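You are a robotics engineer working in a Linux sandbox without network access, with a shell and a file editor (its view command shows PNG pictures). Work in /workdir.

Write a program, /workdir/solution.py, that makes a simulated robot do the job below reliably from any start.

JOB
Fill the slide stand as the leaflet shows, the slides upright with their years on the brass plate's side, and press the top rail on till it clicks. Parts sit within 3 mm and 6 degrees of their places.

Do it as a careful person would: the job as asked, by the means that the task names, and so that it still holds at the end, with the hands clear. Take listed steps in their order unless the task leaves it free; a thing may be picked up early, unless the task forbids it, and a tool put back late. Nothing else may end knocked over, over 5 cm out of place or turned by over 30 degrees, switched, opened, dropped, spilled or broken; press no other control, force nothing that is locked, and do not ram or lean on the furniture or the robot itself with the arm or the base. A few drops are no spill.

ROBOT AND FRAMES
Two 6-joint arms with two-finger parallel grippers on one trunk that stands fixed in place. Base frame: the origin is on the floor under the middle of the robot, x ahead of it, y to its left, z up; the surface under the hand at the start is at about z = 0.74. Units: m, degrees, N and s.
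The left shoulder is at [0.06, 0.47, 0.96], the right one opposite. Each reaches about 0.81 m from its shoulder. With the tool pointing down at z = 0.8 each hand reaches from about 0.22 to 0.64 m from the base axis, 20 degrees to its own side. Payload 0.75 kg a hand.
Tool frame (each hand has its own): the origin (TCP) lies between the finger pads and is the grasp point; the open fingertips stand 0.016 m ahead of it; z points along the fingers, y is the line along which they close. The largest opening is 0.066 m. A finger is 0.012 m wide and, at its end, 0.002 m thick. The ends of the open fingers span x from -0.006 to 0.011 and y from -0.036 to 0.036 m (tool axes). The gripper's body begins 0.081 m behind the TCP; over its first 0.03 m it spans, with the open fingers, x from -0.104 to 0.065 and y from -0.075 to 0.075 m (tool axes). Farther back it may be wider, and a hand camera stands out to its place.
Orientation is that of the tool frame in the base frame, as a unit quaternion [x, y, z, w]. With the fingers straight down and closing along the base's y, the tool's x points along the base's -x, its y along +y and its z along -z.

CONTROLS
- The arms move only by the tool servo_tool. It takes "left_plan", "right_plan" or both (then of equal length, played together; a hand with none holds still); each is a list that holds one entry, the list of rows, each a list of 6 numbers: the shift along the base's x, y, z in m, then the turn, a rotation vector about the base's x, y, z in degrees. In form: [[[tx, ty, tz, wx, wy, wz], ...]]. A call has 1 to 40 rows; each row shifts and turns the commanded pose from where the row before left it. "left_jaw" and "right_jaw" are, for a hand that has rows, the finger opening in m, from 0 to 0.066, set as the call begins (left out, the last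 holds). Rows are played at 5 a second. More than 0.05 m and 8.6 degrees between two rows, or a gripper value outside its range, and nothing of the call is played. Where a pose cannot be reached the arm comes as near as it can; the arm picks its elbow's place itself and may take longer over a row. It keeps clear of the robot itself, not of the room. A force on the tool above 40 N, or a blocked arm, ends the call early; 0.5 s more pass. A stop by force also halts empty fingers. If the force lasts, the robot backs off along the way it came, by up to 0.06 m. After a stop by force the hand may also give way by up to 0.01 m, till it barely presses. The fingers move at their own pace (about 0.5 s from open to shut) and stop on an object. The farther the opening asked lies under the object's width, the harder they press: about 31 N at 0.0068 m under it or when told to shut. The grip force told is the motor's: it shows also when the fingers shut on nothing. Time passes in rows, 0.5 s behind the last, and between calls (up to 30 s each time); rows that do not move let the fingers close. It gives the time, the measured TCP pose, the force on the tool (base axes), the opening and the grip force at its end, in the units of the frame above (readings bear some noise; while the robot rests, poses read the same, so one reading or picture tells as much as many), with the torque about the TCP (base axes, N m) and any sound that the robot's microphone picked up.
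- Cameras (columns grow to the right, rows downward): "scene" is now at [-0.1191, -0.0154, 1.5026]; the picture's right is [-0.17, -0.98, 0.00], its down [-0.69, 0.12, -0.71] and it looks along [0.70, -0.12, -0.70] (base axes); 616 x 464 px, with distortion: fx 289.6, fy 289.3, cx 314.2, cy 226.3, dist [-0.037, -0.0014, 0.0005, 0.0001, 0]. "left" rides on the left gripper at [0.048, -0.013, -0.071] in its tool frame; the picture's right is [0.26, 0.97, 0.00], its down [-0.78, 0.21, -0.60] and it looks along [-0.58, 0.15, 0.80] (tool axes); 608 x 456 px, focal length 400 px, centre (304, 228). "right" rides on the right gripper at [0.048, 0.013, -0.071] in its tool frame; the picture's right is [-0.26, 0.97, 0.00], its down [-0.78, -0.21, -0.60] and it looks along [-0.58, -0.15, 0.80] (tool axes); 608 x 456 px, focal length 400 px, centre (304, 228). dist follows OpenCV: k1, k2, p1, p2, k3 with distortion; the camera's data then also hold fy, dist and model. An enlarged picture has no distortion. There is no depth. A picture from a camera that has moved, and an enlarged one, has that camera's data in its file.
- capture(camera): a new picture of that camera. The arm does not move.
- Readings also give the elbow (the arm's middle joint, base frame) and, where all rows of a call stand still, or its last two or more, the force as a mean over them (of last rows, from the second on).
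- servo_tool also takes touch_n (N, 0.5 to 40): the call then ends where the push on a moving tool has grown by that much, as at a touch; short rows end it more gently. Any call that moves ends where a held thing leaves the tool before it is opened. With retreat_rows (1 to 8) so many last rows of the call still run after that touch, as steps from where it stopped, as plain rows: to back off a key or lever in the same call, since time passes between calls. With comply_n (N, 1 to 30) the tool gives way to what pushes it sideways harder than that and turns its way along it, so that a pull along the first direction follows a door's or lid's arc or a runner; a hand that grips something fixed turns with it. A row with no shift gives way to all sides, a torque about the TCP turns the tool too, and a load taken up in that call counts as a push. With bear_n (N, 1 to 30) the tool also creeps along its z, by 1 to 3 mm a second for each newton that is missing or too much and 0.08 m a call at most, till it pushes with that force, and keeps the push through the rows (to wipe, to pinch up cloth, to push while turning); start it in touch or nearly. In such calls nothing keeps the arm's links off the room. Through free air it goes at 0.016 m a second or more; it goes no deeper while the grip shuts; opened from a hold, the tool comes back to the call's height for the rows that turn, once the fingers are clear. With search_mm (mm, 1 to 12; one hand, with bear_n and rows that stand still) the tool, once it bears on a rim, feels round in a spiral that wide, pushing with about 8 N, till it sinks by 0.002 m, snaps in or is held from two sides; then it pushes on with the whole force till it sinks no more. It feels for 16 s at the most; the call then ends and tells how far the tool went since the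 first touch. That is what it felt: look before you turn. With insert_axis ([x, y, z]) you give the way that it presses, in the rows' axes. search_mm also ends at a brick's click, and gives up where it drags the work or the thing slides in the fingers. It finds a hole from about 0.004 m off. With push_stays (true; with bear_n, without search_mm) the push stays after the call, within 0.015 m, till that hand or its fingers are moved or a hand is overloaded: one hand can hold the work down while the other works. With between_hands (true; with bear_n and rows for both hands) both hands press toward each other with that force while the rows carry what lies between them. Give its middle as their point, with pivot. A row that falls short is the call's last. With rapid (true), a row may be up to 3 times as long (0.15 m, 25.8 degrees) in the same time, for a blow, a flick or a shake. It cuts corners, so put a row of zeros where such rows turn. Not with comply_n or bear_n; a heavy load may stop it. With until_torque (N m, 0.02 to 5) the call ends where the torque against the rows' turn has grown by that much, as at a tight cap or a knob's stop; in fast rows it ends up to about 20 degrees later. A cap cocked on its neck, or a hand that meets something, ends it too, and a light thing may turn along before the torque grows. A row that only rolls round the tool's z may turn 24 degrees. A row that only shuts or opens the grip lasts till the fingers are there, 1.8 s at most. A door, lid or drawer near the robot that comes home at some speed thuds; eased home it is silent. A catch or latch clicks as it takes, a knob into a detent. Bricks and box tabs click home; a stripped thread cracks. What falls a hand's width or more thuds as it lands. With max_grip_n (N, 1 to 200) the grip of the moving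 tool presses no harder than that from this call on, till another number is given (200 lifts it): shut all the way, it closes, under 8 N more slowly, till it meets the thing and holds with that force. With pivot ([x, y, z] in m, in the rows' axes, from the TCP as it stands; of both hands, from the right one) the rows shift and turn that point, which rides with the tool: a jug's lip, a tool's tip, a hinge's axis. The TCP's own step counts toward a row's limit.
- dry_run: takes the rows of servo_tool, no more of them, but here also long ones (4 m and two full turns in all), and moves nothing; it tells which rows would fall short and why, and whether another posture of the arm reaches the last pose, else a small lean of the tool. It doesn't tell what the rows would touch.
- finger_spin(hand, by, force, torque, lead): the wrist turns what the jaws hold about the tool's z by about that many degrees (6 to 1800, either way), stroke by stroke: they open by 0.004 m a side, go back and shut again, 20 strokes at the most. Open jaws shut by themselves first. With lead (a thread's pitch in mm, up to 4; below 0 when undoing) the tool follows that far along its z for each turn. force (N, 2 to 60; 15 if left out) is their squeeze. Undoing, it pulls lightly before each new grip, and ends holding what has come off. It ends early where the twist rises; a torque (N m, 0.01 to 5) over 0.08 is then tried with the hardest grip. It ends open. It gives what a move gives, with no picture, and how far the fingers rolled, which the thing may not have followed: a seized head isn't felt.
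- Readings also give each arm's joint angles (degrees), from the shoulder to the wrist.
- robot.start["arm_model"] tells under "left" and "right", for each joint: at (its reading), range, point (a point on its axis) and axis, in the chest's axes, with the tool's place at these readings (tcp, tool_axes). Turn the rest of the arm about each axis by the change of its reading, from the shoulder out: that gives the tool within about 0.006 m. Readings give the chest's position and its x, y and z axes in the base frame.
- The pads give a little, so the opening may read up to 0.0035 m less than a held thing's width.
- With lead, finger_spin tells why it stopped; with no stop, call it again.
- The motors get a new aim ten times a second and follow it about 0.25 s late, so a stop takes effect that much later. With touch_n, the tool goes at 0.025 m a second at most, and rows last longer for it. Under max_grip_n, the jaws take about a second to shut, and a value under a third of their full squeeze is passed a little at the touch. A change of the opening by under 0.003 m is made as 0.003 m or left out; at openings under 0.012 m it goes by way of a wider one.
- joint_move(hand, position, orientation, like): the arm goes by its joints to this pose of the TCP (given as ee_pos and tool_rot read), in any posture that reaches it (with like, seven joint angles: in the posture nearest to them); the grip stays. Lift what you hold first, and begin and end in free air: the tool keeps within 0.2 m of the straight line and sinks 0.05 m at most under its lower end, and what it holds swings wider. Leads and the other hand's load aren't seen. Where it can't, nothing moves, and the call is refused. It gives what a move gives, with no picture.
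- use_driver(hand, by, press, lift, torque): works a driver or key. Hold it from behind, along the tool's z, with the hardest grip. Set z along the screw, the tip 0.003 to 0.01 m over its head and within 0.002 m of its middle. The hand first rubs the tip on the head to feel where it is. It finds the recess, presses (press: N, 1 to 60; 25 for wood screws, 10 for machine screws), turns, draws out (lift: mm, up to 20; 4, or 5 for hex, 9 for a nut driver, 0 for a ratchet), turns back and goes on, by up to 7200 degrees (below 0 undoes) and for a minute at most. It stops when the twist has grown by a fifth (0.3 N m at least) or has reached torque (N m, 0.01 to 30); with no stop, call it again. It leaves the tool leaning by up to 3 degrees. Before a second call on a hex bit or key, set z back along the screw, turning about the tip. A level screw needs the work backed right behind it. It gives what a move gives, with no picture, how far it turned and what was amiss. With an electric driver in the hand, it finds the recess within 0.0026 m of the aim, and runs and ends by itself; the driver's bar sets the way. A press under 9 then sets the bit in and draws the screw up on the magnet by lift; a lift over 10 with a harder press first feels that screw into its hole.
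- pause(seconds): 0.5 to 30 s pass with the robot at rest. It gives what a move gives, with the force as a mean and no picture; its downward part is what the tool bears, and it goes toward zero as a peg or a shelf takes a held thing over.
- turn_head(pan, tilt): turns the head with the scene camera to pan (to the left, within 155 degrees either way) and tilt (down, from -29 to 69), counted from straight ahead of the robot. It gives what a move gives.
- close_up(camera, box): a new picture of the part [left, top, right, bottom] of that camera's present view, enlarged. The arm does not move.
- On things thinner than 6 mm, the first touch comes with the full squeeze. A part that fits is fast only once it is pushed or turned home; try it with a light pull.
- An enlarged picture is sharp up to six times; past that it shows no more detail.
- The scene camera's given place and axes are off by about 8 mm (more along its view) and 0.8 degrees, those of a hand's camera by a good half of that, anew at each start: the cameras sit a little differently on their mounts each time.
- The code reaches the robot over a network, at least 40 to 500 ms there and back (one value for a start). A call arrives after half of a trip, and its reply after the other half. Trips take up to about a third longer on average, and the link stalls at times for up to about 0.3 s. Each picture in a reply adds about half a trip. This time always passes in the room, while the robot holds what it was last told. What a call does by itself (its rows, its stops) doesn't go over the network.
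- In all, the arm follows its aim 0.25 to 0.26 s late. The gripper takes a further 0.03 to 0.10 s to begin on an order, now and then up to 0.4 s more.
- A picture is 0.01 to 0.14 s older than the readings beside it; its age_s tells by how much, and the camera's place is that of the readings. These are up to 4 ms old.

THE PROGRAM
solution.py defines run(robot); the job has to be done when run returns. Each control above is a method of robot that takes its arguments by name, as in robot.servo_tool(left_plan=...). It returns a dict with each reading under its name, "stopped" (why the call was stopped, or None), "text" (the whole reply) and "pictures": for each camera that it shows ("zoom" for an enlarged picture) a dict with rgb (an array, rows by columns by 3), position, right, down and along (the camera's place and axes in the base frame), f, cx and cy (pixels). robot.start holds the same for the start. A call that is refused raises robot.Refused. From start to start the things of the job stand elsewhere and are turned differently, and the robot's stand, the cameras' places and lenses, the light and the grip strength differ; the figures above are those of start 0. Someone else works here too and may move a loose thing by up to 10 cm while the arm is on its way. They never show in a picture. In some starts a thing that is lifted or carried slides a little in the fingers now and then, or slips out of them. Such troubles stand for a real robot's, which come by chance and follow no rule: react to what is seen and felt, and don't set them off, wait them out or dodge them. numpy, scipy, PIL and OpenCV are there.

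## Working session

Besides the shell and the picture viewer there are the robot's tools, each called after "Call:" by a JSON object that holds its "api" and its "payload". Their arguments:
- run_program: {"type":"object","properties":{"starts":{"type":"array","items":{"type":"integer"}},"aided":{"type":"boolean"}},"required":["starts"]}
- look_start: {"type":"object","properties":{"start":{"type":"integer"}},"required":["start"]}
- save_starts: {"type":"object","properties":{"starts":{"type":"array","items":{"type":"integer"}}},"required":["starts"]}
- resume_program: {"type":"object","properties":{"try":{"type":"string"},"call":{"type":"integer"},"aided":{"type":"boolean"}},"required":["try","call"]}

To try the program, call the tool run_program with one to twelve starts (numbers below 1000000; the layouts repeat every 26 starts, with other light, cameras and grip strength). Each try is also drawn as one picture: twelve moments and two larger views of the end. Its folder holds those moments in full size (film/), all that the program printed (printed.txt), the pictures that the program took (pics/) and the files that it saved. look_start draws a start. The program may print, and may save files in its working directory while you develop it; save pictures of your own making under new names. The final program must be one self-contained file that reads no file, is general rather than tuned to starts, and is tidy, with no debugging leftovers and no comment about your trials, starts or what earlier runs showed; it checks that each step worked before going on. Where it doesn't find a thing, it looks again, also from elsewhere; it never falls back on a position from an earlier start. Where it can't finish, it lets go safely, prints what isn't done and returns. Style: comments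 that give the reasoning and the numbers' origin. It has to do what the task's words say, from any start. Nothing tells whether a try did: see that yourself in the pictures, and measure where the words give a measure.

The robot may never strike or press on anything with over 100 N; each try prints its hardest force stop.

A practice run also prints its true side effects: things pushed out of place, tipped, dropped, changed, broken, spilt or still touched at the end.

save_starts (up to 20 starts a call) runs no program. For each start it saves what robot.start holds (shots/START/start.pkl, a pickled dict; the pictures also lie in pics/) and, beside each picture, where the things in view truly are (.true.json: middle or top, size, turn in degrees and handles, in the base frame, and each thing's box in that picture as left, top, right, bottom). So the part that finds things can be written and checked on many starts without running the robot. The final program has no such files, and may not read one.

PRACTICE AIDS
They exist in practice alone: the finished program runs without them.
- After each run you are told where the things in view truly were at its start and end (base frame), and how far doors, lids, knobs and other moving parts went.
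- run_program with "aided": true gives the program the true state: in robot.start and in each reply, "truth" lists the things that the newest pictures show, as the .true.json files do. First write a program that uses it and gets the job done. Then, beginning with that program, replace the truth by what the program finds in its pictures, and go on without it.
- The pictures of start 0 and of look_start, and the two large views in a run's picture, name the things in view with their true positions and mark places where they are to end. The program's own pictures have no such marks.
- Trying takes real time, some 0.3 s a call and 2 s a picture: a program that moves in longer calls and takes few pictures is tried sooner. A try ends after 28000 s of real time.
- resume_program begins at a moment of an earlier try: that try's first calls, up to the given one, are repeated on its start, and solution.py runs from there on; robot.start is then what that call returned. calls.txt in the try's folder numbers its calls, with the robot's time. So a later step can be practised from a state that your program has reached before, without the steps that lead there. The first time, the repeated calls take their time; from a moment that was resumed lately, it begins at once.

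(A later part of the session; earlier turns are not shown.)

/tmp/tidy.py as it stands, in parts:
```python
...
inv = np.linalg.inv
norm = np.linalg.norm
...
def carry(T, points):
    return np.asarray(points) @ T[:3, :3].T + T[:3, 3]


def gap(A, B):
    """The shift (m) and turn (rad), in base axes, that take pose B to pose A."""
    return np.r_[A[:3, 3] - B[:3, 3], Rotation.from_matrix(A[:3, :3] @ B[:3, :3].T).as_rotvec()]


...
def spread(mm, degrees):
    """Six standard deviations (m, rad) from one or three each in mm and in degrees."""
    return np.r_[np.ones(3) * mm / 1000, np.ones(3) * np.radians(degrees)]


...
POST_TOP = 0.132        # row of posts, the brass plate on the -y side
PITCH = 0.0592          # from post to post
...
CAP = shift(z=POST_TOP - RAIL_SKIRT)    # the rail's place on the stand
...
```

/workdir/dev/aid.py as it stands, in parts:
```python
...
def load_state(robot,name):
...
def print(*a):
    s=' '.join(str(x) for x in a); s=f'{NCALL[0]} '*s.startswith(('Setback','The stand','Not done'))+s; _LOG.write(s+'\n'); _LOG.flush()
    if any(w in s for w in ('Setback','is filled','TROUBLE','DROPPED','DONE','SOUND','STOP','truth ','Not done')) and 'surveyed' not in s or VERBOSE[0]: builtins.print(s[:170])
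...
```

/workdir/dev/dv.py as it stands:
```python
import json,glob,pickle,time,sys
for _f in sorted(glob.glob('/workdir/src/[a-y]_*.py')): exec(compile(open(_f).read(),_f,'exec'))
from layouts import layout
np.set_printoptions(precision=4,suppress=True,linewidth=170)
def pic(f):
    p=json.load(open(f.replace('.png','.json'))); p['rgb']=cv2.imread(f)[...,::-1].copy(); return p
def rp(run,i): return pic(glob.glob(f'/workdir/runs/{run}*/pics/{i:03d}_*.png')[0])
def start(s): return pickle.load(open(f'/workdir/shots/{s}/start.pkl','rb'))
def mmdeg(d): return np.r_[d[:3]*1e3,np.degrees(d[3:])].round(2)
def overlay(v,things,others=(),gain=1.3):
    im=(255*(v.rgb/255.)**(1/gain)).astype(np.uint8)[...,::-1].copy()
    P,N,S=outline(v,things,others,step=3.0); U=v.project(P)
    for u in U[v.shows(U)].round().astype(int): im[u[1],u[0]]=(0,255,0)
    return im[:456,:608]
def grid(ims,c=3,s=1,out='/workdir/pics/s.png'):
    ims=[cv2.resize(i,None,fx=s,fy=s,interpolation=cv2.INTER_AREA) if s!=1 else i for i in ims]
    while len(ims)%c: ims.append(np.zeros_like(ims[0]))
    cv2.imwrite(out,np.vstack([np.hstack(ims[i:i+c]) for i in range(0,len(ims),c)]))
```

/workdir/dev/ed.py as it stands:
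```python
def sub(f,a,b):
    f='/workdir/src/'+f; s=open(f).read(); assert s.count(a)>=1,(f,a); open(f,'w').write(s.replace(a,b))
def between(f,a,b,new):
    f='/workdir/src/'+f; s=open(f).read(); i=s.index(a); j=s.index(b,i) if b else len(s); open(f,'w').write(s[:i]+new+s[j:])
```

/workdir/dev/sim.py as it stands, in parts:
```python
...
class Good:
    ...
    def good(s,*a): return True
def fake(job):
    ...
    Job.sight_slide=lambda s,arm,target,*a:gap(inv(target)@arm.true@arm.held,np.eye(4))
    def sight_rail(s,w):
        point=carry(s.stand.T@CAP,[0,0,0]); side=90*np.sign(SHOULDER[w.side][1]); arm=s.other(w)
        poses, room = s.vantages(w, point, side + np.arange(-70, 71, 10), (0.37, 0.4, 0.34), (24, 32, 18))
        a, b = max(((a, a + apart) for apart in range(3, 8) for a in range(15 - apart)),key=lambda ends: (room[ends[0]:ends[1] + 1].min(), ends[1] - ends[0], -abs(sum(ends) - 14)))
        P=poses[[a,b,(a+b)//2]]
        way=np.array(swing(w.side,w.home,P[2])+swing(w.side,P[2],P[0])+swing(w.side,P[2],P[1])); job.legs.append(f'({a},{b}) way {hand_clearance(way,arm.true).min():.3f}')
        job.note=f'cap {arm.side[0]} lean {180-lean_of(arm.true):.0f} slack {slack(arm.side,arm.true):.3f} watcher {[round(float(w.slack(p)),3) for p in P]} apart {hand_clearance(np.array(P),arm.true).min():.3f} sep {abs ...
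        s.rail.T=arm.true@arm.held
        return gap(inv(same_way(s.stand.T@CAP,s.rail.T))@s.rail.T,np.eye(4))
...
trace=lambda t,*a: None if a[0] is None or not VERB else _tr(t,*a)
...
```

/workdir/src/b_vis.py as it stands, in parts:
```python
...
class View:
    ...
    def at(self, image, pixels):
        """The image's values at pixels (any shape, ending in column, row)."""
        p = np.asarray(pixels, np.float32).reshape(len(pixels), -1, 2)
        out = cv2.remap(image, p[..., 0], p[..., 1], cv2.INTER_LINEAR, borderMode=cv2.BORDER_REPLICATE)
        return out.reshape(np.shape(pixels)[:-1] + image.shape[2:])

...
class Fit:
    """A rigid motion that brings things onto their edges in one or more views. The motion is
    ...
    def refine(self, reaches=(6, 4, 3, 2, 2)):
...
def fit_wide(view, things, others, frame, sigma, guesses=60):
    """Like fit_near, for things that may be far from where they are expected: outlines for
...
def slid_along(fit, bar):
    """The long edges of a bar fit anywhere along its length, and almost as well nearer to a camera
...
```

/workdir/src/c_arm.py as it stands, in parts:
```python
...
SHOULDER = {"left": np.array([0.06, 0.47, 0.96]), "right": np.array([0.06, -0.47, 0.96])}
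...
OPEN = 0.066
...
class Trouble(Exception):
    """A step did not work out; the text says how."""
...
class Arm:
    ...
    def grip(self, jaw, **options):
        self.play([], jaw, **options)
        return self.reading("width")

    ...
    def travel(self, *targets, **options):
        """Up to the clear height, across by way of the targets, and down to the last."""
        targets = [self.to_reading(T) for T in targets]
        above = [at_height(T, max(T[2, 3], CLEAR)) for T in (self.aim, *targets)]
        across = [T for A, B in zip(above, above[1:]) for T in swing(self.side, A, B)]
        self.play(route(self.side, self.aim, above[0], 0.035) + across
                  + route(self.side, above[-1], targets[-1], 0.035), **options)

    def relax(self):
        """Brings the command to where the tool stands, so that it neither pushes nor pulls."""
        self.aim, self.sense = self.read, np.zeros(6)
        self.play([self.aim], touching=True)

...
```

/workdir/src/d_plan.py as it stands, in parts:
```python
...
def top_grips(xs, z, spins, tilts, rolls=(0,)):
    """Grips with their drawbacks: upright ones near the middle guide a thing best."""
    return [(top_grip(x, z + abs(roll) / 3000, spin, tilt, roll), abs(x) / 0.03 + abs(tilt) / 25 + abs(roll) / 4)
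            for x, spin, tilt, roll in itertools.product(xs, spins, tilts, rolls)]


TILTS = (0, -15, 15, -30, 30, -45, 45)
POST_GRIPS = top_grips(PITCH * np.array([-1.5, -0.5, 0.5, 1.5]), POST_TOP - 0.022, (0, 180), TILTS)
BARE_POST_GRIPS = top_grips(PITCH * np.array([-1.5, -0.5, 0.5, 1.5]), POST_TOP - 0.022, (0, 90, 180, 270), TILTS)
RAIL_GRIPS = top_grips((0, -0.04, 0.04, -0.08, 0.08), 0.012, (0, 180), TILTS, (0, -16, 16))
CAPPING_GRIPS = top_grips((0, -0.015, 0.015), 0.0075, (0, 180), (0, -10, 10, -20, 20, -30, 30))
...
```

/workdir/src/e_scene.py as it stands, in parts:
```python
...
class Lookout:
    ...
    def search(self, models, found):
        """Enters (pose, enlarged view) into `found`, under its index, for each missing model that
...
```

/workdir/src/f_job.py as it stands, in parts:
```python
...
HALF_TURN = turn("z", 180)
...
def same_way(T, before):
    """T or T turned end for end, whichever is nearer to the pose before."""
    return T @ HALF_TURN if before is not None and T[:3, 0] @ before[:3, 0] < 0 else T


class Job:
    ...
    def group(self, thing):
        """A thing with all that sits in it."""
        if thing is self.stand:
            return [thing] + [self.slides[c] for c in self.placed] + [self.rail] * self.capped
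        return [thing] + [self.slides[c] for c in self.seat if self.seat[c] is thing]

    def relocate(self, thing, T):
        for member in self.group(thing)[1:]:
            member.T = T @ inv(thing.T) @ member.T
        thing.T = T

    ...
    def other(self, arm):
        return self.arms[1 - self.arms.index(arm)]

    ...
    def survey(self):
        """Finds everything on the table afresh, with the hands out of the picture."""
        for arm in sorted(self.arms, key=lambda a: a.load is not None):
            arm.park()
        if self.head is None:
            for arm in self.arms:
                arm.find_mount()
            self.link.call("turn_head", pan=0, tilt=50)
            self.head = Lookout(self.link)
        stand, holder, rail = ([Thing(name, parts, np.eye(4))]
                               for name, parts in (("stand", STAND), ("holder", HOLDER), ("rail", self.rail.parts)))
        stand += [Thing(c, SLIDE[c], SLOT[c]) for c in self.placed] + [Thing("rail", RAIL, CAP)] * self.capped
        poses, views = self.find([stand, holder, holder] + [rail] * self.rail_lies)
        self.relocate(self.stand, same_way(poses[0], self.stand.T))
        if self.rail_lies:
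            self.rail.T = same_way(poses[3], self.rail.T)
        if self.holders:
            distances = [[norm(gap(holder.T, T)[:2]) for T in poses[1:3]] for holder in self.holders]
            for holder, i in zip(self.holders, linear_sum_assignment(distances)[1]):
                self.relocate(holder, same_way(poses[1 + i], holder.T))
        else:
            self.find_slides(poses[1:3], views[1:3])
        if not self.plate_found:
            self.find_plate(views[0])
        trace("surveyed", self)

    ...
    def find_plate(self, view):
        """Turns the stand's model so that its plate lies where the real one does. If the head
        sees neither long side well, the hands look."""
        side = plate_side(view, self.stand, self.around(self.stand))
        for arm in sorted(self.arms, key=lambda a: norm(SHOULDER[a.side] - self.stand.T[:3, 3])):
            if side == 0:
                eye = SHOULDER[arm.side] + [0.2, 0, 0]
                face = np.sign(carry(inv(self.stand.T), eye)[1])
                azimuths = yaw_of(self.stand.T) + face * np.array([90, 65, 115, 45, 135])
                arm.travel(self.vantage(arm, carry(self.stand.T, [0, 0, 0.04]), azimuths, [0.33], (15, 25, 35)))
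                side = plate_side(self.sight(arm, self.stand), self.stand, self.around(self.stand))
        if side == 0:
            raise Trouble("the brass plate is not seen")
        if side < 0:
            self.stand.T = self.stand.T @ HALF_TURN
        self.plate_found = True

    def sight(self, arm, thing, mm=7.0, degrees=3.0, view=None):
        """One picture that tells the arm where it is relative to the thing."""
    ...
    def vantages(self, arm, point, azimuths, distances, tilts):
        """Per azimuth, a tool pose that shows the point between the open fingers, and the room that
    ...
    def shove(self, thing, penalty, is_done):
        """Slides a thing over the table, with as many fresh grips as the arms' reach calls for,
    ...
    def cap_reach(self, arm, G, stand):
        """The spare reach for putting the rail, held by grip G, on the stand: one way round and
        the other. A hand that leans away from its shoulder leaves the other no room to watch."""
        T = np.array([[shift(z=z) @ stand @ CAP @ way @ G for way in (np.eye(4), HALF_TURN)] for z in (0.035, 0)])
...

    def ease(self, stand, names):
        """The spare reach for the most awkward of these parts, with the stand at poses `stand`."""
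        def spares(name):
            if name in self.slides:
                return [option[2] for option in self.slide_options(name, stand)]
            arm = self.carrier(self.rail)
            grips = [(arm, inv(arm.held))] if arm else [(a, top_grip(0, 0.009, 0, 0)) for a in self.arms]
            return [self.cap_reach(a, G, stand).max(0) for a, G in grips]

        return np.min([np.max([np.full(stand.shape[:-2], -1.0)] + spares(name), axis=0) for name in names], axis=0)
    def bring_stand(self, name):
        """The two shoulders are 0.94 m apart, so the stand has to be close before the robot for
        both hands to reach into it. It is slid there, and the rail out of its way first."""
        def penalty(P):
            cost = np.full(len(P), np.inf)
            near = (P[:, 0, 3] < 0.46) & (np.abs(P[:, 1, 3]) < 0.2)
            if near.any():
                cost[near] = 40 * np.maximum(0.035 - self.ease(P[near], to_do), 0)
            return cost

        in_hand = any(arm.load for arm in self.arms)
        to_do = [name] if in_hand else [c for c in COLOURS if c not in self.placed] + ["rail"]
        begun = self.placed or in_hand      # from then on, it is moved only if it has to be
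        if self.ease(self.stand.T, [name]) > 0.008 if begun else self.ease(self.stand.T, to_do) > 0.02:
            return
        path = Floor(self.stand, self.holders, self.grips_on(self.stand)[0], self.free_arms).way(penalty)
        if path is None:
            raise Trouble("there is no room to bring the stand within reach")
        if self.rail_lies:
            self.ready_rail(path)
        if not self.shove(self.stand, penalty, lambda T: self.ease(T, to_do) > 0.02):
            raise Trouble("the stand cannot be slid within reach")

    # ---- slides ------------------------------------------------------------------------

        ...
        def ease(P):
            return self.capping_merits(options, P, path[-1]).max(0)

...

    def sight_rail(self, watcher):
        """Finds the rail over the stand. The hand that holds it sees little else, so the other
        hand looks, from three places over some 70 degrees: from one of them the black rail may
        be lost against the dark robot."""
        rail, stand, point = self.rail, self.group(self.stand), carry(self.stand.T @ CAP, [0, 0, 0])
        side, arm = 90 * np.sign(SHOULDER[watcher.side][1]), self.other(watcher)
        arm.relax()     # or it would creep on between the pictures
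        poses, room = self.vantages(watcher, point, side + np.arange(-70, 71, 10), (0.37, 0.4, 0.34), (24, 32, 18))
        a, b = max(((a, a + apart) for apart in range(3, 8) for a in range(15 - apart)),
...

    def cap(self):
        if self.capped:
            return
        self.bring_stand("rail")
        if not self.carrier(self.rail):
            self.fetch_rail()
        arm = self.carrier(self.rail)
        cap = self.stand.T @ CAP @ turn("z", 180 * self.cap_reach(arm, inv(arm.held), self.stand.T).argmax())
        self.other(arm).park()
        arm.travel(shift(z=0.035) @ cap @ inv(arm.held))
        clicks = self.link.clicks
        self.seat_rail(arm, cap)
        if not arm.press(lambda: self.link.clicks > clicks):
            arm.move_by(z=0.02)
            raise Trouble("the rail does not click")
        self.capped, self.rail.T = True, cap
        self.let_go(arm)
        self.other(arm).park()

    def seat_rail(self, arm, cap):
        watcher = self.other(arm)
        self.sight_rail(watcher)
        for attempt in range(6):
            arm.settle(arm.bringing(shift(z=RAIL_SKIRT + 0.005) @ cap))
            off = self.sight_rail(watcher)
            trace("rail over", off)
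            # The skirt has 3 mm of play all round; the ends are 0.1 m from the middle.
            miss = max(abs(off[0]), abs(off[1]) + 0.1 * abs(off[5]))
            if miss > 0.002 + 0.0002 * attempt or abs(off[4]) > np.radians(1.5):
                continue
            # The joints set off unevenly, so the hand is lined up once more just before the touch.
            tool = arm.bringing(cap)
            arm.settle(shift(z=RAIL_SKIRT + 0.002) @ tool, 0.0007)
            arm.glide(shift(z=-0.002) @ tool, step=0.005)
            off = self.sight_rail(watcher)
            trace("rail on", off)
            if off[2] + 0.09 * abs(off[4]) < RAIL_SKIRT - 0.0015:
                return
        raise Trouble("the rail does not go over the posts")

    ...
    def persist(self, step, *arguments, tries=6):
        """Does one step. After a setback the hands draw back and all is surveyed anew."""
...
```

```bash
cd /workdir; grep -E "surveyed|shove|dragged|plate" runs/039_start216/log.txt | sed 's/holder \[[^]]*\] [-0-9]* //g' | cut -c1-170 | head -14; grep -E "rail rail|rail over| cap " runs/039_start224/log.txt | awk '!s[$1 $3]++' | cut -c1-100 | head -12; grep -E "shove|surveyed" runs/039_start224/log.txt | sed 's/holder \[[^]]*\] [-0-9]* //g' | head -3 | cut -c1-170; ls runs/039_start224/*.pkl | xargs -n1 basename | tr '\n' ' '
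```

```text
 11 plate 1.0 12.028 0.0
 11 surveyed stand [0.591 0.039] 88 rail [ 0.377 -0.024] 130 | truth stand [0.575 0.033] 87 rail [ 0.363 -0.028] -51
 11 shove rail right x 0.003 z-axis [ 0.  0. -1.] y-axis [0. 1. 0.] 6/6 [ 0.3771 -0.0243] 130 -> [ 0.3471 -0.0993] 137
 27 dragged [ 0.347 -0.1  ] 138
 36 surveyed stand [0.591 0.039] 88 rail [ 0.348 -0.098] 139 | truth stand [0.575 0.033] 87 rail [ 0.334 -0.102] -41
 36 shove stand left x 0.089 z-axis [-0.   -0.5  -0.87] y-axis [ 1. -0.  0.] 11/11 [0.5909 0.0386] 88 -> [0.4409 0.0836] 13
 43 dragged [0.439 0.087] 13
 52 surveyed stand [0.549 0.014] 103 rail [ 0.348 -0.098] 139 | truth stand [0.533 0.009] 103 rail [ 0.334 -0.102] -41
 52 shove stand left x 0.089 z-axis [-0.   -0.26 -0.97] y-axis [ 1. -0.  0.] 11/11 [0.549 0.014] 103 -> [0.429 0.069] 28
 59 dragged [0.425 0.072] 27
 68 surveyed stand [0.53  0.018] 104 rail [ 0.348 -0.098] 139 | truth stand [0.515 0.013] 104 rail [ 0.334 -0.102] -41
 68 shove stand left x 0.03 z-axis [-0.   -0.5  -0.87] y-axis [ 1. -0.  0.] 11/11 [0.5303 0.0178] 104 -> [0.4403 0.0628] 29
 75 dragged [0.439 0.07 ] 29
 84 surveyed stand [0.443 0.065] 31 rail [ 0.348 -0.098] 139 | truth stand [0.428 0.06 ] 31 rail [ 0.334 -0.102] -41
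146 cap right (array([-0.001,  0.   ,  0.019]), array([ 0.34,  0.  , -0.94]))
169 ov83 rail rail 0.56/158 [-4.2  0.6 -3.1 -0.3 -0.6  0.4]
178 ov89 rail rail 0.36/125 [-5.5 -0.7 -5.8  0.3 -1.5 -1.4]
192 ov98 rail rail 0.45/155 [ 0.4 -0.8  0.5 -0.1 -0.1  0.2]
201 ov104 rail rail 0.31/125 [-6.2 -0.5 -3.4  0.2 -1.4 -1.4]
215 ov113 rail rail 0.40/159 [ -1.4 -11.6   1.2   0.1   1.3  -1.8]
225 ov119 rail rail 0.31/128 [-1.2  0.4  1.   0.2  0.3  0. ]
239 ov128 rail rail 0.46/155 [-0.6  0.5  0.7  0.2  0.3  0.1]
246 ov134 rail rail 0.35/132 [ 0.5  0.2 -0.2  0.1  0.4 -0. ]
260 ov143 rail rail 0.39/157 [ 0.4 -0.3 -0.  -0.   0.   0. ]
270 ov149 rail rail 0.35/132 [-0.7  0.   0.6  0.  -0.1 -0.2]
284 ov158 rail rail 0.48/157 [-0.3  0.3  0.   0.1 -0.1  0. ]
 11 surveyed stand [0.368 0.11 ] 104 rail [ 0.561 -0.088] 16 | truth stand [0.359 0.105] 105 rail [ 0.552 -0.09 ] 17
 11 shove stand left x -0.027 z-axis [ 0.  0. -1.] y-axis [0. 1. 0.] 7/7 [0.3685 0.1096] 104 -> [0.2785 0.0196] 97
 27 surveyed stand [0.289 0.028] 97 rail [ 0.561 -0.088] 16 | truth stand [0.281 0.023] 98 rail [ 0.552 -0.09 ] 17
state_107.pkl state_126.pkl state_146.pkl state_426.pkl state_46.pkl state_461.pkl state_68.pkl state_87.pkl 
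```

```bash
cd /workdir; cat > dev/st2.py <<'EOF'
import re,glob,sys,numpy as np
rows=[];drags=[]
for f in sorted(glob.glob('/workdir/runs/03[3-69]_start*/log.txt')):
    run=f.split('/')[-2].replace('start',''); st=None; sh=[]; at=None; pend=None
    for l in open(f):
        m=re.search(r'truth stand \[(.*?)\] (-?\d+)',l)
        if m:
            st=(*map(float,m[1].split()),int(m[2]))
            if pend and len(pend)==3:
                b=re.search(r'surveyed stand \[(.*?)\] (-?\d+)',l); p=np.array(b[1].split(),float)
                drags.append((pend[0],round(1e3*np.linalg.norm(p-pend[1])),abs((st[2]-pend[2]+180)%360-180),run))
            pend=None
        m=re.search(r'shove stand \w+ x (\S+) z-axis \[(.*?)\] y-axis \[(.*?)\]',l)
        if m: y=np.array(m[3].split(),float); pend=[('end' if abs(float(m[1]))>0.06 else 'mid')+(' along' if abs(y[0])>.5 else ' across')+(' rail' if sh else '')]
        m=re.search(r'dragged \[(.*?)\] (-?\d+)',l)
        if m and pend: pend+=[np.array(m[1].split(),float),int(m[2])]
        m=re.search(r'rail rail ([\d.]+)/',l)
        if m: sh.append(float(m[1])); at=at or st
    if sh: rows.append((at[0],at[2]%180,min(sh)))
print(' '.join(f'{x:.2f}/{y}:{s:.2f}' for x,y,s in sorted(rows)))
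for k in sorted({d[0] for d in drags}):
    v=sorted([d for d in drags if d[0]==k],key=lambda d:-d[2]); print(k,len(v),' '.join(f'{d[2]}deg/{d[1]}mm' for d in v[:9]))
EOF
python3 dev/st2.py; cd dev; python3 sim.py -v 2>&1 | grep -o "[0-9]* ok [^;]*" | sed -E 's/\([0-9]+,[0-9]+\) way [0-9.]+ //g; s/clip.*cap/cap/; s/slack.*//' | tr '\n' ';'
```

```text
0.28/98:0.31 0.29/84:0.48 0.29/92:0.47 0.30/113:0.59 0.32/86:0.47 0.32/88:0.62 0.32/95:0.70 0.33/80:0.63 0.34/176:0.86 0.34/17:0.72 0.34/179:0.81 0.34/0:0.84 0.34/12:0.83 0.34/25:0.87 0.35/5:0.84 0.35/15:0.82 0.35/11:0.80 0.35/176:0.77 0.35/7:0.83 0.35/168:0.71 0.35/16:0.69 0.35/136:0.77 0.36/5:0.85 0.36/6:0.83 0.36/178:0.78 0.36/16:0.60 0.36/172:0.73 0.36/134:0.76 0.36/176:0.78 0.36/178:0.80 0.37/1:0.82 0.37/10:0.83 0.37/159:0.76 0.37/16:0.80 0.38/144:0.84 0.38/178:0.84 0.38/159:0.83 0.38/5:0.75 0.38/178:0.82 0.38/162:0.80 0.38/31:0.86 0.38/159:0.83 0.38/171:0.68 0.38/21:0.86 0.38/144:0.77 0.39/163:0.72 0.39/28:0.86 0.39/33:0.81 0.39/11:0.72
end across rail 9 2deg/2mm 1deg/6mm 1deg/4mm 1deg/5mm 0deg/2mm 0deg/8mm 0deg/6mm 0deg/4mm 0deg/5mm
end along 3 90deg/132mm 77deg/118mm 3deg/11mm
mid across 45 14deg/9mm 11deg/8mm 3deg/5mm 3deg/8mm 2deg/13mm 2deg/3mm 2deg/2mm 1deg/6mm 1deg/4mm
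mid across rail 63 12deg/1mm 4deg/1mm 4deg/5mm 3deg/6mm 3deg/2mm 3deg/4mm 3deg/7mm 3deg/14mm 2deg/9mm
mid along 25 15deg/5mm 4deg/4mm 3deg/2mm 2deg/2mm 2deg/2mm 2deg/3mm 2deg/6mm 1deg/1mm 1deg/3mm
0 ok r10 s11 s11 | s11 s5 s7 [ 0.35 -0.04] 170 cap r lean 0 ;1 ok r5 s13 | s13 [0.36 0.05] 17 cap l lean 0 ;2 ok s11 r4 | s11 [0.37 0.1 ] -43 cap l lean 30 ;3 ok s11 r4 | s11 [ 0.35 -0.14] -176 cap r lean 30 ;4 ok r9 s12 | s12 [0.39 0.12] -26 cap l lean 0 ;5 ok r6 s14 | s14 [0.35 0.08] 16 cap l lean 0 ;6 ok r4 s14 | s14 [0.38 0.11] -23 cap l lean 0 ;7 ok r7 s11 s7 | s13 s4 [0.35 0.05] 6 cap l lean 0 ;8 ok r6 s14 | s10 s4 [0.38 0.06] 19 cap r lean 30 ;9 ok r5 s11 s8 | s13 s3 [ 0.37 -0.07] 175 cap r lean 30 ;10 ok s13 r5 | s13 [ 0.31 -0.01] 83 cap r lean 30 ;11 ok r10 s11 s3 | s12 [0.34 0.06] -6 cap l lean 0 ;12 ok s6 | s6 [0.3  0.01] 92 cap r lean 30 ;13 ok s7 | s7 [0.39 0.1 ] -2 cap l lean 0 ;14 ok r6 s13 s11 | s11 s13 [ 0.37 -0.12] -176 cap r lean 0 ;15 ok s15 | s15 [ 0.32 -0.  ] 70 cap r lean 0 ;16 ok s7 | s7 [0.3  0.02] 105 cap r lean 20 ;17 ok r2 s14 s4 | s16 [ 0.34 -0.05] 175 cap r lean 0 ;18 ok r11 s11 s5 | s11 s5 [ 0.35 -0.06] 162 cap l lean 20 ;19 ok r9 s11 | s11 [ 0.38 -0.12] -154 cap r lean 10 ;20 ok r4 s13 | s13 [0.36 0.07] -3 cap l lean 30 ;21 ok s5 r3 | s5 [0.34 0.04] 8 cap l lean 30 ;22 ok r8 s13 | s11 s3 [ 0.39 -0.11] -136 cap r lean 0 ;23 ok s11 s5 r3 | s11 s5 [ 0.34 -0.05] -179 cap r lean 30 ;24 ok r5 s9 | s9 [0.37 0.1 ] -20 cap l lean 20 ;25 ok r3 s7 | s7 [ 0.33 -0.06] 177 cap l lean 30 ;
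```

```bash
cd /workdir/dev; cat > p.py <<'EOF'
from ed import *
sub('d_plan.py','''BARE_POST_GRIPS = top_grips(PITCH * np.array([-1.5, -0.5, 0.5, 1.5]), POST_TOP - 0.022, (0, 90, 180, 270), TILTS)
''','''# A bare post can also be taken by its grooved sides, but an outer one would twist out of that grip.
BARE_POST_GRIPS = POST_GRIPS + top_grips(PITCH * np.array([-0.5, 0.5]), POST_TOP - 0.022, (90, 270), TILTS)
''')
sub('f_job.py','''        self.relocate(self.stand, same_way(poses[0], self.stand.T))
''','''        if self.plate_found and abs(poses[0][:3, 0] @ self.stand.T[:3, 0]) < np.cos(np.radians(25)):
            self.plate_found = False    # it has turned unexpectedly, and its two ends look alike
        self.relocate(self.stand, same_way(poses[0], self.stand.T))
''')
sub('f_job.py','''        for arm in sorted(self.arms, key=lambda a: norm(SHOULDER[a.side] - self.stand.T[:3, 3])):''','''        for arm in sorted(self.free_arms, key=lambda a: norm(SHOULDER[a.side] - self.stand.T[:3, 3])):''')
sub('f_job.py','''            self.stand.T = self.stand.T @ HALF_TURN
''','''            self.relocate(self.stand, self.stand.T @ HALF_TURN)
''')
sub('f_job.py','''            return [self.cap_reach(a, G, stand).max(0) for a, G in grips]
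''','''            # Near the robot, and more so crosswise, the black rail would be seen against its dark platform.
            out = stand[..., 0, 3] - 0.3 - 0.05 * stand[..., 1, 0] ** 2
            return [np.minimum(self.cap_reach(a, G, stand).max(0), out) for a, G in grips]
''')
sub('f_job.py','''        if not self.shove(self.stand, penalty, lambda T: self.ease(T, to_do) > 0.02):
            raise Trouble("the stand cannot be slid within reach")
''','''        self.shove(self.stand, penalty, lambda T: self.ease(T, to_do) > 0.02)
        if self.ease(self.stand.T, [name]) < 0.008:
            raise Trouble("the stand cannot be slid within reach")
''')
between('f_job.py','    def sight_rail(self, watcher):','    def cap(self):','''    def views_around(self, watcher, tilts):
        """Pictures of the stand's top from three places over up to 70 degrees."""
        point, side = carry(self.stand.T @ CAP, [0, 0, 0]), 90 * np.sign(SHOULDER[watcher.side][1])
        poses, room = self.vantages(watcher, point, side + np.arange(-70, 71, 10), (0.37, 0.4, 0.34), tilts)
        a, b = max(((a, a + apart) for apart in range(3, 8) for a in range(15 - apart)),
                   key=lambda ends: (room[ends[0]:ends[1] + 1].min(), ends[1] - ends[0], -abs(sum(ends) - 14)))
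        first, last = sorted(poses[[a, b]], key=lambda T: norm(gap(T, watcher.true)[:3]))
        middle = poses[(a + b) // 2]
        if norm(gap(first, watcher.true)[:3]) > 0.02:
            watcher.travel(middle, first, jaw=OPEN)
        views = []
        for T in (first, middle, last):
            if T is not first:
                watcher.travel(T)
            with suppress(Trouble):
                views.append(self.sight(watcher, self.stand))
        if len(views) < 2:
            raise Trouble("the stand is not where it was")
        return views

    def sight_rail(self, arm):
        """How far the held rail is off its place. The hand that holds it sees little else, so the
        other one looks: from the side, and more steeply if the rail is lost against the dark robot."""
        rail, stand, sigma = self.rail, self.group(self.stand), spread([9, 6, 6], 3)
        arm.relax()     # or it would creep on between the pictures
        for tilts in ((24, 32, 18), (6, 12, 18)):
            views = self.views_around(self.other(arm), tilts)
            guesses = [fit_wide(view, [rail], stand, rail.T, sigma).d for view in views]
            fits = [Fit(views, [rail], stand, rail.T, sigma, d).refine((10, 6, 4, 3)) for d in guesses]
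            fit = slid_along(max(fits, key=lambda f: f.score), rail.T)
            for view in views:
                trace("rail", view, fit)
            if fit.good(0.48, 45):
                rail.T = fit.motion @ rail.T
                arm.held = inv(arm.true) @ rail.T
                return gap(inv(same_way(self.stand.T @ CAP, rail.T)) @ rail.T, np.eye(4))
        raise Trouble("the rail is not seen over the stand")

''')
sub('f_job.py','''        watcher = self.other(arm)
        self.sight_rail(watcher)
''','''        self.sight_rail(arm)
''')
sub('f_job.py','off = self.sight_rail(watcher)','off = self.sight_rail(arm)')
EOF
python3 p.py; sed -i 's/    def sight_rail(s,w):/    def sight_rail(s,w):\n        w=s.other(w)/' sim.py; python3 sim.py -v 2>&1 | grep -o "[0-9]* \(ok\|TROUBLE\) [^;]*" | sed -E 's/\([0-9]+,[0-9]+\) way [0-9.]+ //g; s/clip.*cap/cap/; s/slack.*//' | tr '\n' ';'
cat > e16.py <<'EOF'
def run(robot):
    job=load_state(robot,'/workdir/runs/039_start224/state_146.pkl'); job.bring_stand=lambda n:None
    job.persist(job.cap,tries=2); print('DONE',job.capped)
EOF
cat e15.py; cd ..; python3 dev/build.py aid.py e16.py
```

```text
0 ok r10 s11 s11 | s11 s5 s7 [ 0.35 -0.04] 170 cap r lean 0 ;1 ok r5 s13 | s13 [0.36 0.05] 17 cap l lean 0 ;2 ok s11 r4 | s11 [0.37 0.1 ] -43 cap l lean 30 ;3 ok s11 r4 | s11 [ 0.35 -0.14] -176 cap r lean 30 ;4 ok r9 s12 | s12 [0.39 0.12] -26 cap l lean 0 ;5 ok r6 s14 | s14 [0.35 0.08] 16 cap l lean 0 ;6 ok r4 s14 | s14 [0.38 0.11] -23 cap l lean 0 ;7 ok r7 s11 s7 | s13 s4 [0.35 0.05] 6 cap l lean 0 ;8 ok r6 s14 | s10 s4 [0.38 0.06] 19 cap r lean 30 ;9 ok r5 s11 s8 | s13 s3 [ 0.37 -0.07] 175 cap r lean 30 ;10 ok s12 r5 | s12 [ 0.35 -0.08] 158 cap r lean 30 ;11 ok r10 s11 s3 | s12 [0.34 0.06] -6 cap l lean 0 ;12 ok s11 | s11 [0.35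 0.05] 10 cap r lean 30 ;13 ok s7 | s7 [0.39 0.1 ] -2 cap l lean 0 ;14 ok r6 s13 s11 | s11 s13 [ 0.37 -0.12] -176 cap r lean 0 ;15 ok s13 | s13 [0.35 0.04] 17 cap r lean 20 ;16 ok r4 s12 | s12 [ 0.36 -0.06] 165 cap r lean 30 ;17 ok r2 s14 s4 | s16 [ 0.34 -0.05] 175 cap r lean 0 ;18 ok r11 s11 s5 | s11 s5 [ 0.35 -0.06] 162 cap l lean 20 ;19 ok r9 s11 | s11 [ 0.38 -0.12] -154 cap r lean 10 ;20 ok r4 s13 | s13 [0.36 0.07] -3 cap l lean 30 ;21 ok s5 r3 | s5 [0.34 0.04] 8 cap l lean 30 ;22 ok r8 s13 | s11 s3 [ 0.39 -0.11] -136 cap r lean 0 ;23 ok s11 s5 r3 | s11 s5 [ 0.34 -0.05] -179 cap r lean 30 ;24 ok r5 s9 | s9 [0.37 0.1 ] -20 cap l lean 20 ;25 ok r3 s6 | s6 [ 0.34 -0.04] 170 cap l lean 20 ;def run(robot):
    take_truth(robot.start); job=Job(robot)
    job.persist(job.bring_stand,'red')
    def step():
        arm,G,path=job.twisting_leg(); trace('shove',job.rail,arm,G,path,len(path))
        print('   truth before',TRUTH['rail']['centre'],TRUTH['rail']['yaw'],'plan',path[-1][:2,3],round(yaw_of(path[-1])),'from',job.rail.T[:2,3],round(yaw_of(job.rail.T)))
        job.seize(arm,job.rail,inv(job.rail.T)@path[0]@G,RAIL_WIDTH); print('   truth width',arm.reading('width'))
        job.drag(arm,job.rail,path,G); job.survey()
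        print('   truth after',TRUTH['rail']['centre'],TRUTH['rail']['yaw'],TRUTH['rail']['tilt'])
    job.persist(step,tries=3); job.stand_down(); print('DONE')
```

```bash
cd /workdir; ls; ls dev src; wc -l src/*.py solution.py
```

```text
dev
pics
runs
shots
solution.py
src
start0
dev:
aid.py
build.py
colours.py
dv.py
e1.py
e10.py
e11.py
e12.py
e13.py
e14.py
e15.py
e16.py
e2.py
e3.py
e4.py
e5.py
e6.py
e7.py
e8.py
e9.py
ed.py
face.py
fd2.py
finger.pkl
fitdims.py
fitfinger.py
kin0.py
layouts.py
lg.sh
margins.py
mount.pkl
ov.py
ov2.py
p.py
pick.py
pics.py
railset.pkl
rd.py
rp.py
sheet.py
sim.py
slips.py
solution_037.py
solution_038.py
st2.py
state12.pkl
sv.py
t1.py
t11.py
t12.py
t13.py
t14.py
t15.py
t16.py
t17.pkl
t17.py
t18.py
t19.py
t2.py
t20.py
t21.py
t22.py
t23.py
t24.py
t25.py
t26.py
t27.py
t28.py
t29.py
t3.py
t30.py
t31.py
t32.py
t33.py
t34.py
t35.py
t36.py
t4.py
t5.py
t6.py
t7.py
t8.py
tidy.py
tx.py
vis0.py
xlib.py

src:
a_geom.py
b_vis.py
c_arm.py
d_plan.py
e_scene.py
f_job.py
   180 src/a_geom.py
   304 src/b_vis.py
   364 src/c_arm.py
   147 src/d_plan.py
   206 src/e_scene.py
   723 src/f_job.py
  2015 solution.py
  3939 total
```

```bash
cd /workdir; cat dev/e16.py; cat dev/e8.py; cat dev/aid.py; cat dev/tidy.py
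```

```text
def run(robot):
    job=load_state(robot,'/workdir/runs/039_start224/state_146.pkl'); job.bring_stand=lambda n:None
    job.persist(job.cap,tries=2); print('DONE',job.capped)
_persist=Job.persist
def persist(job,*a,**k):
    r=_persist(job,*a,**k)
    if job.holders: save_state(job,f'state_{NCALL[0]}.pkl')
    return r
Job.persist=persist
_run=run
def run(robot):
    take_truth(robot.start); _run(robot); print('DONE calls',NCALL[0],'cpu',round(time.process_time()))
import pickle, time
np.set_printoptions(precision=4,suppress=True,linewidth=170)
def mmdeg(d): return np.r_[d[:3]*1e3,np.degrees(d[3:])].round(1)
TRUTH={}
def take_truth(r):
    for t in r.get('truth') or []:
        n=t['name']
        if 'framed' in n: n=n.split()[0]
        elif n=='slide stand': n='stand'
        elif n=='top rail': n='rail'
        else: continue
        TRUTH[n]=t
_call=Link.call
NCALL=[0]
def call(self,control,**a):
    r=_call(self,control,**a); take_truth(r); NCALL[0]+=1
    with open('texts.txt','a') as f: f.write(f'--- {NCALL[0]} {control} '+str({k:(len(v[0]) if k.endswith('plan') else v) for k,v in a.items()})+'\n'+r['text']+'\n')
    if control not in('capture','close_up'):
        t=r['text'].lower()
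        for w in ('thud','click','sound','crack','heard'):
            if w in t: print('   SOUND',NCALL[0],[l for l in t.split('\n') if w in l][0][:200]); break
        if r['stopped']: print('   STOP',NCALL[0],r['stopped'][:200])
    return r
Link.call=call
NOV=[0]
def overlay(v,things,others=(),tag=''):
    im=(255*(v.rgb/255.)**(1/1.3)).astype(np.uint8)[...,::-1].copy()
    P,N,S=outline(v,things,others,step=3.0); U=v.project(P)
    for u in U[v.shows(U)].round().astype(int): im[u[1],u[0]]=(0,255,0)
    cv2.putText(im,f'{NOV[0]} c{NCALL[0]} {tag}',(4,16),0,0.5,(0,0,255),1)
    cv2.imwrite(f'ov_{NOV[0]:03d}.png',im); NOV[0]+=1
def true_survey(job):
    job.link.call('capture',camera='scene'); T=TRUTH
    job.stand.T=on_table(*T['stand']['centre'][:2],T['stand']['yaw'])
    job.rail.T=on_table(*T['rail']['centre'][:2],T['rail']['yaw'])
    job.holders=[]; job.seat={}
    for h,cs in (('left',('blue','purple','yellow')),('right',('white','red','green'))):
        p=(np.array(T[cs[2]]['centre'])+(np.array(T[cs[0]]['centre'])+T[cs[1]]['centre'])/2)/2
        H=Thing('holder',HOLDER,on_table(*p[:2],T[cs[0]]['yaw']),HOLDER_BULK); job.holders.append(H)
        for c,S in zip(cs,SEATS): job.slides[c].T=H.T@S; job.seat[c]=H
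def trace(tag,*a):
    if tag in ('lies','passing'): return
    if isinstance(a[0],View):
        v,f=a[:2]; moved=[Thing(t.name,t.parts,f.motion@t.T) for t in f.things]
        print(f'{NCALL[0]:3d} ov{NOV[0]} {tag} {f.things[0].name} {f.share:.2f}/{f.points}',mmdeg(f.d)); overlay(v,moved,f.others,tag)
    elif tag=='surveyed':
        j=a[0]; print(f'{NCALL[0]:3d} surveyed',*[f'{t.name} {t.T[:2,3].round(3)} {yaw_of(t.T):.0f}' for t in j.obstacles()],'| truth',*[f"{n} {np.round(TRUTH[n]['centre'][:2],3)} {TRUTH[n]['yaw']:.0f}" for n in ('stand','rail') if n in TRUTH])
    elif tag=='shove':
        th,arm,G,path,steps=a; print(f'{NCALL[0]:3d} shove',th.name,arm.side,'x',G[0,3].round(3),'z-axis',G[:3,2].round(2),'y-axis',G[:3,1].round(2),f'{steps}/{len(path)}',path[0][:2,3],round(yaw_of(path[0])),'->',path[steps-1][:2,3],round(yaw_of(path[steps-1])))
    else:
        print(f'{NCALL[0]:3d}',tag,*[x.side if isinstance(x,Arm) else mmdeg(x) if np.shape(x)==(6,) else (x[:3,3].round(3),x[:3,2].round(2)) if np.shape(x)==(4,4) else np.round(x,3) if isinstance(x,float) else x for x in a])
def show(a,tag=''):
    print(NCALL[0],tag,'t',a.link.now['time_s'],'true',a.true[:3,3],'read-cmd',mmdeg(gap(a.read,a.command)),'F',a.reading('force'),'w',a.reading('width'),a.reading('finger_force'))
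def tr(link,*names):
    link.call('capture',camera='scene')
    for n in names: t=TRUTH[n]; print('   truth',n,t['centre'],t['yaw'],t.get('tilt'))


def save_state(job,name):
    st=dict(stand=job.stand.T,rail=job.rail.T,origin=job.origin,holders=[h.T for h in job.holders],placed=job.placed,capped=job.capped,
        seat={c:job.holders.index(h) for c,h in job.seat.items()},slides={c:s.T for c,s in job.slides.items()},
        head=job.head.cast,level=job.head.level,
        arms=[{**{k:v for k,v in a.__dict__.items() if k not in('link','load')},'load':a.load and a.load.name} for a in job.arms],ncall=NCALL[0])
    pickle.dump(st,open(name,'wb'))
def load_state(robot,name):
    st=pickle.load(open(name,'rb')); job=Job.__new__(Job); link=Link(robot)
    _init=Arm.__init__; Arm.__init__=lambda a,l,s:a.__dict__.update(link=l,side=s); Job.__init__(job,robot); Arm.__init__=_init
    job.stand.T=st['stand']; job.rail.T=st.get('rail'); job.origin=st['origin']; job.placed=st.get('placed',list(COLOURS)); job.capped=st.get('capped',False)
    job.holders=[Thing('holder',HOLDER,T,HOLDER_BULK) for T in st['holders']]
    job.seat={c:job.holders[i] for c,i in st.get('seat',{}).items()}
    for c in COLOURS: job.slides[c].T=st['slides'][c] if 'slides' in st else job.stand.T@SLOT[c]
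    for a,d in zip(job.arms,st['arms']):
        a.__dict__.update(d); n=d.get('load','rail' if a.side==st.get('side') else None); a.load=n and {**job.slides,'rail':job.rail}[n]
    NCALL[0]=st.get('ncall',0); job.plate_found=True; job.in_doubt=False
    job.head=Lookout(job.link); job.head.cast=st['head']; job.head.level=st['level']; job.head.levelled=True; job.head.full.T=st['level']@job.head.full.T
    return job


import builtins
_LOG=open('log.txt','w')
def print(*a):
    s=' '.join(str(x) for x in a); s=f'{NCALL[0]} '*s.startswith(('Setback','The stand','Not done'))+s; _LOG.write(s+'\n'); _LOG.flush()
    if any(w in s for w in ('Setback','is filled','TROUBLE','DROPPED','DONE','SOUND','STOP','truth ','Not done')) and 'surveyed' not in s or VERBOSE[0]: builtins.print(s[:170])
VERBOSE=[False]
"""Builds the final solution.py: src without the trace calls."""
import ast,glob,sys
src=''.join(open(f).read() for f in sorted(glob.glob('/workdir/src/[a-z]_*.py')))
is_trace=lambda n:isinstance(n,ast.Expr) and isinstance(n.value,ast.Call) and getattr(n.value.func,'id','')=='trace'
drop=set()
for n in ast.walk(ast.parse(src)):
    if is_trace(n):
        for c in ast.walk(n.value):
            if isinstance(c,ast.Call) and getattr(c.func,'attr','') in('sight_rail','look','call'): print('trace with an effect at',n.lineno)
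    if is_trace(n) or isinstance(n,(ast.For,ast.If)) and all(map(is_trace,n.body)) and not n.orelse: drop|=set(range(n.lineno,n.end_lineno+1))
out=''.join(l for i,l in enumerate(src.splitlines(True),1) if i not in drop)
assert 'trace' not in out
tree=ast.parse(out)
loads={n.id for n in ast.walk(tree) if isinstance(n,ast.Name) and isinstance(n.ctx,ast.Load)}|{n.attr for n in ast.walk(tree) if isinstance(n,ast.Attribute) and isinstance(n.ctx,ast.Load)}
for f in ast.walk(tree):
    if isinstance(f,(ast.FunctionDef,ast.ClassDef)) and f.name not in loads and f.name not in('run','__init__'): print('unused def',f.name)
    if isinstance(f,ast.FunctionDef):
        ld={n.id for n in ast.walk(f) if isinstance(n,ast.Name) and isinstance(n.ctx,ast.Load)}
        for v in {n.id for n in ast.walk(f) if isinstance(n,ast.Name) and isinstance(n.ctx,ast.Store)}|{a.arg for a in f.args.args}:
            if v not in ld and v not in('_','self'): print('unused',v,'in',f.name)
    if isinstance(f,ast.Attribute) and isinstance(f.ctx,ast.Store) and f.attr not in loads: print('unused attribute',f.attr)
for n in tree.body:
    names=[t.id for t in ast.walk(n) if isinstance(t,ast.Name) and isinstance(t.ctx,ast.Store)] if isinstance(n,ast.Assign) else [(a.asname or a.name) for a in n.names] if isinstance(n,(ast.Import,ast.ImportFrom)) else []
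    for v in names:
        if v not in loads: print('unused global',v)
L=out.splitlines(); print(len(L),'lines; over 120:',[i for i,l in enumerate(L,1) if len(l)>120])
open(sys.argv[1] if len(sys.argv)>1 else '/workdir/solution.py','w').write(out)
```

Call:
{"api": "resume_program", "payload": {"try": "039_start224", "call": 146, "aided": true}}

```text
start 224: the program ran to its end; ended at 469 s after 79 calls; force stops 0; side effects: none; picture: runs/040_start224/film.png
truly, at the start (base frame, m): slide stand middle [0.359, 0.105, 0.806], turned 105.0 degrees; red framed slide middle [0.488, -0.325, 0.773], turned -76.0 degrees; yellow framed slide middle [0.643, 0.159, 0.773], turned -115.0 degrees; blue framed slide middle [0.595, 0.223, 0.773], turned -115.0 degrees; green framed slide middle [0.546, -0.271, 0.773], turned -76.0 degrees; white framed slide middle [0.469, -0.251, 0.773], turned -76.0 degrees; purple framed slide middle [0.563, 0.154, 0.773], turned -115.0 degrees; top rail middle [0.552, -0.09, 0.749], turned 17.0 degrees; slide holder middle [0.512, -0.279, 0.749], turned -76.0 degrees; slide holder middle [0.611, 0.174, 0.749], turned -115.0 degrees
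truly, at the end (base frame, m): slide stand middle [0.281, 0.023, 0.806], turned 98.0 degrees; red framed slide middle [0.288, -0.035, 0.787], turned 98.0 degrees; yellow framed slide middle [0.281, 0.023, 0.787], turned 97.0 degrees; blue framed slide middle [0.273, 0.082, 0.787], turned 98.0 degrees; green framed slide middle [0.288, -0.035, 0.837], turned 97.0 degrees; white framed slide middle [0.281, 0.023, 0.837], turned 98.0 degrees; purple framed slide middle [0.272, 0.082, 0.837], turned 98.0 degrees; top rail middle [0.281, 0.023, 0.875], turned 97.0 degrees; slide holder middle [0.612, 0.174, 0.749], turned -115.0 degrees; slide holder middle [0.513, -0.279, 0.749], turned -76.0 degrees
   SOUND 221 heard: snap
DONE True
```

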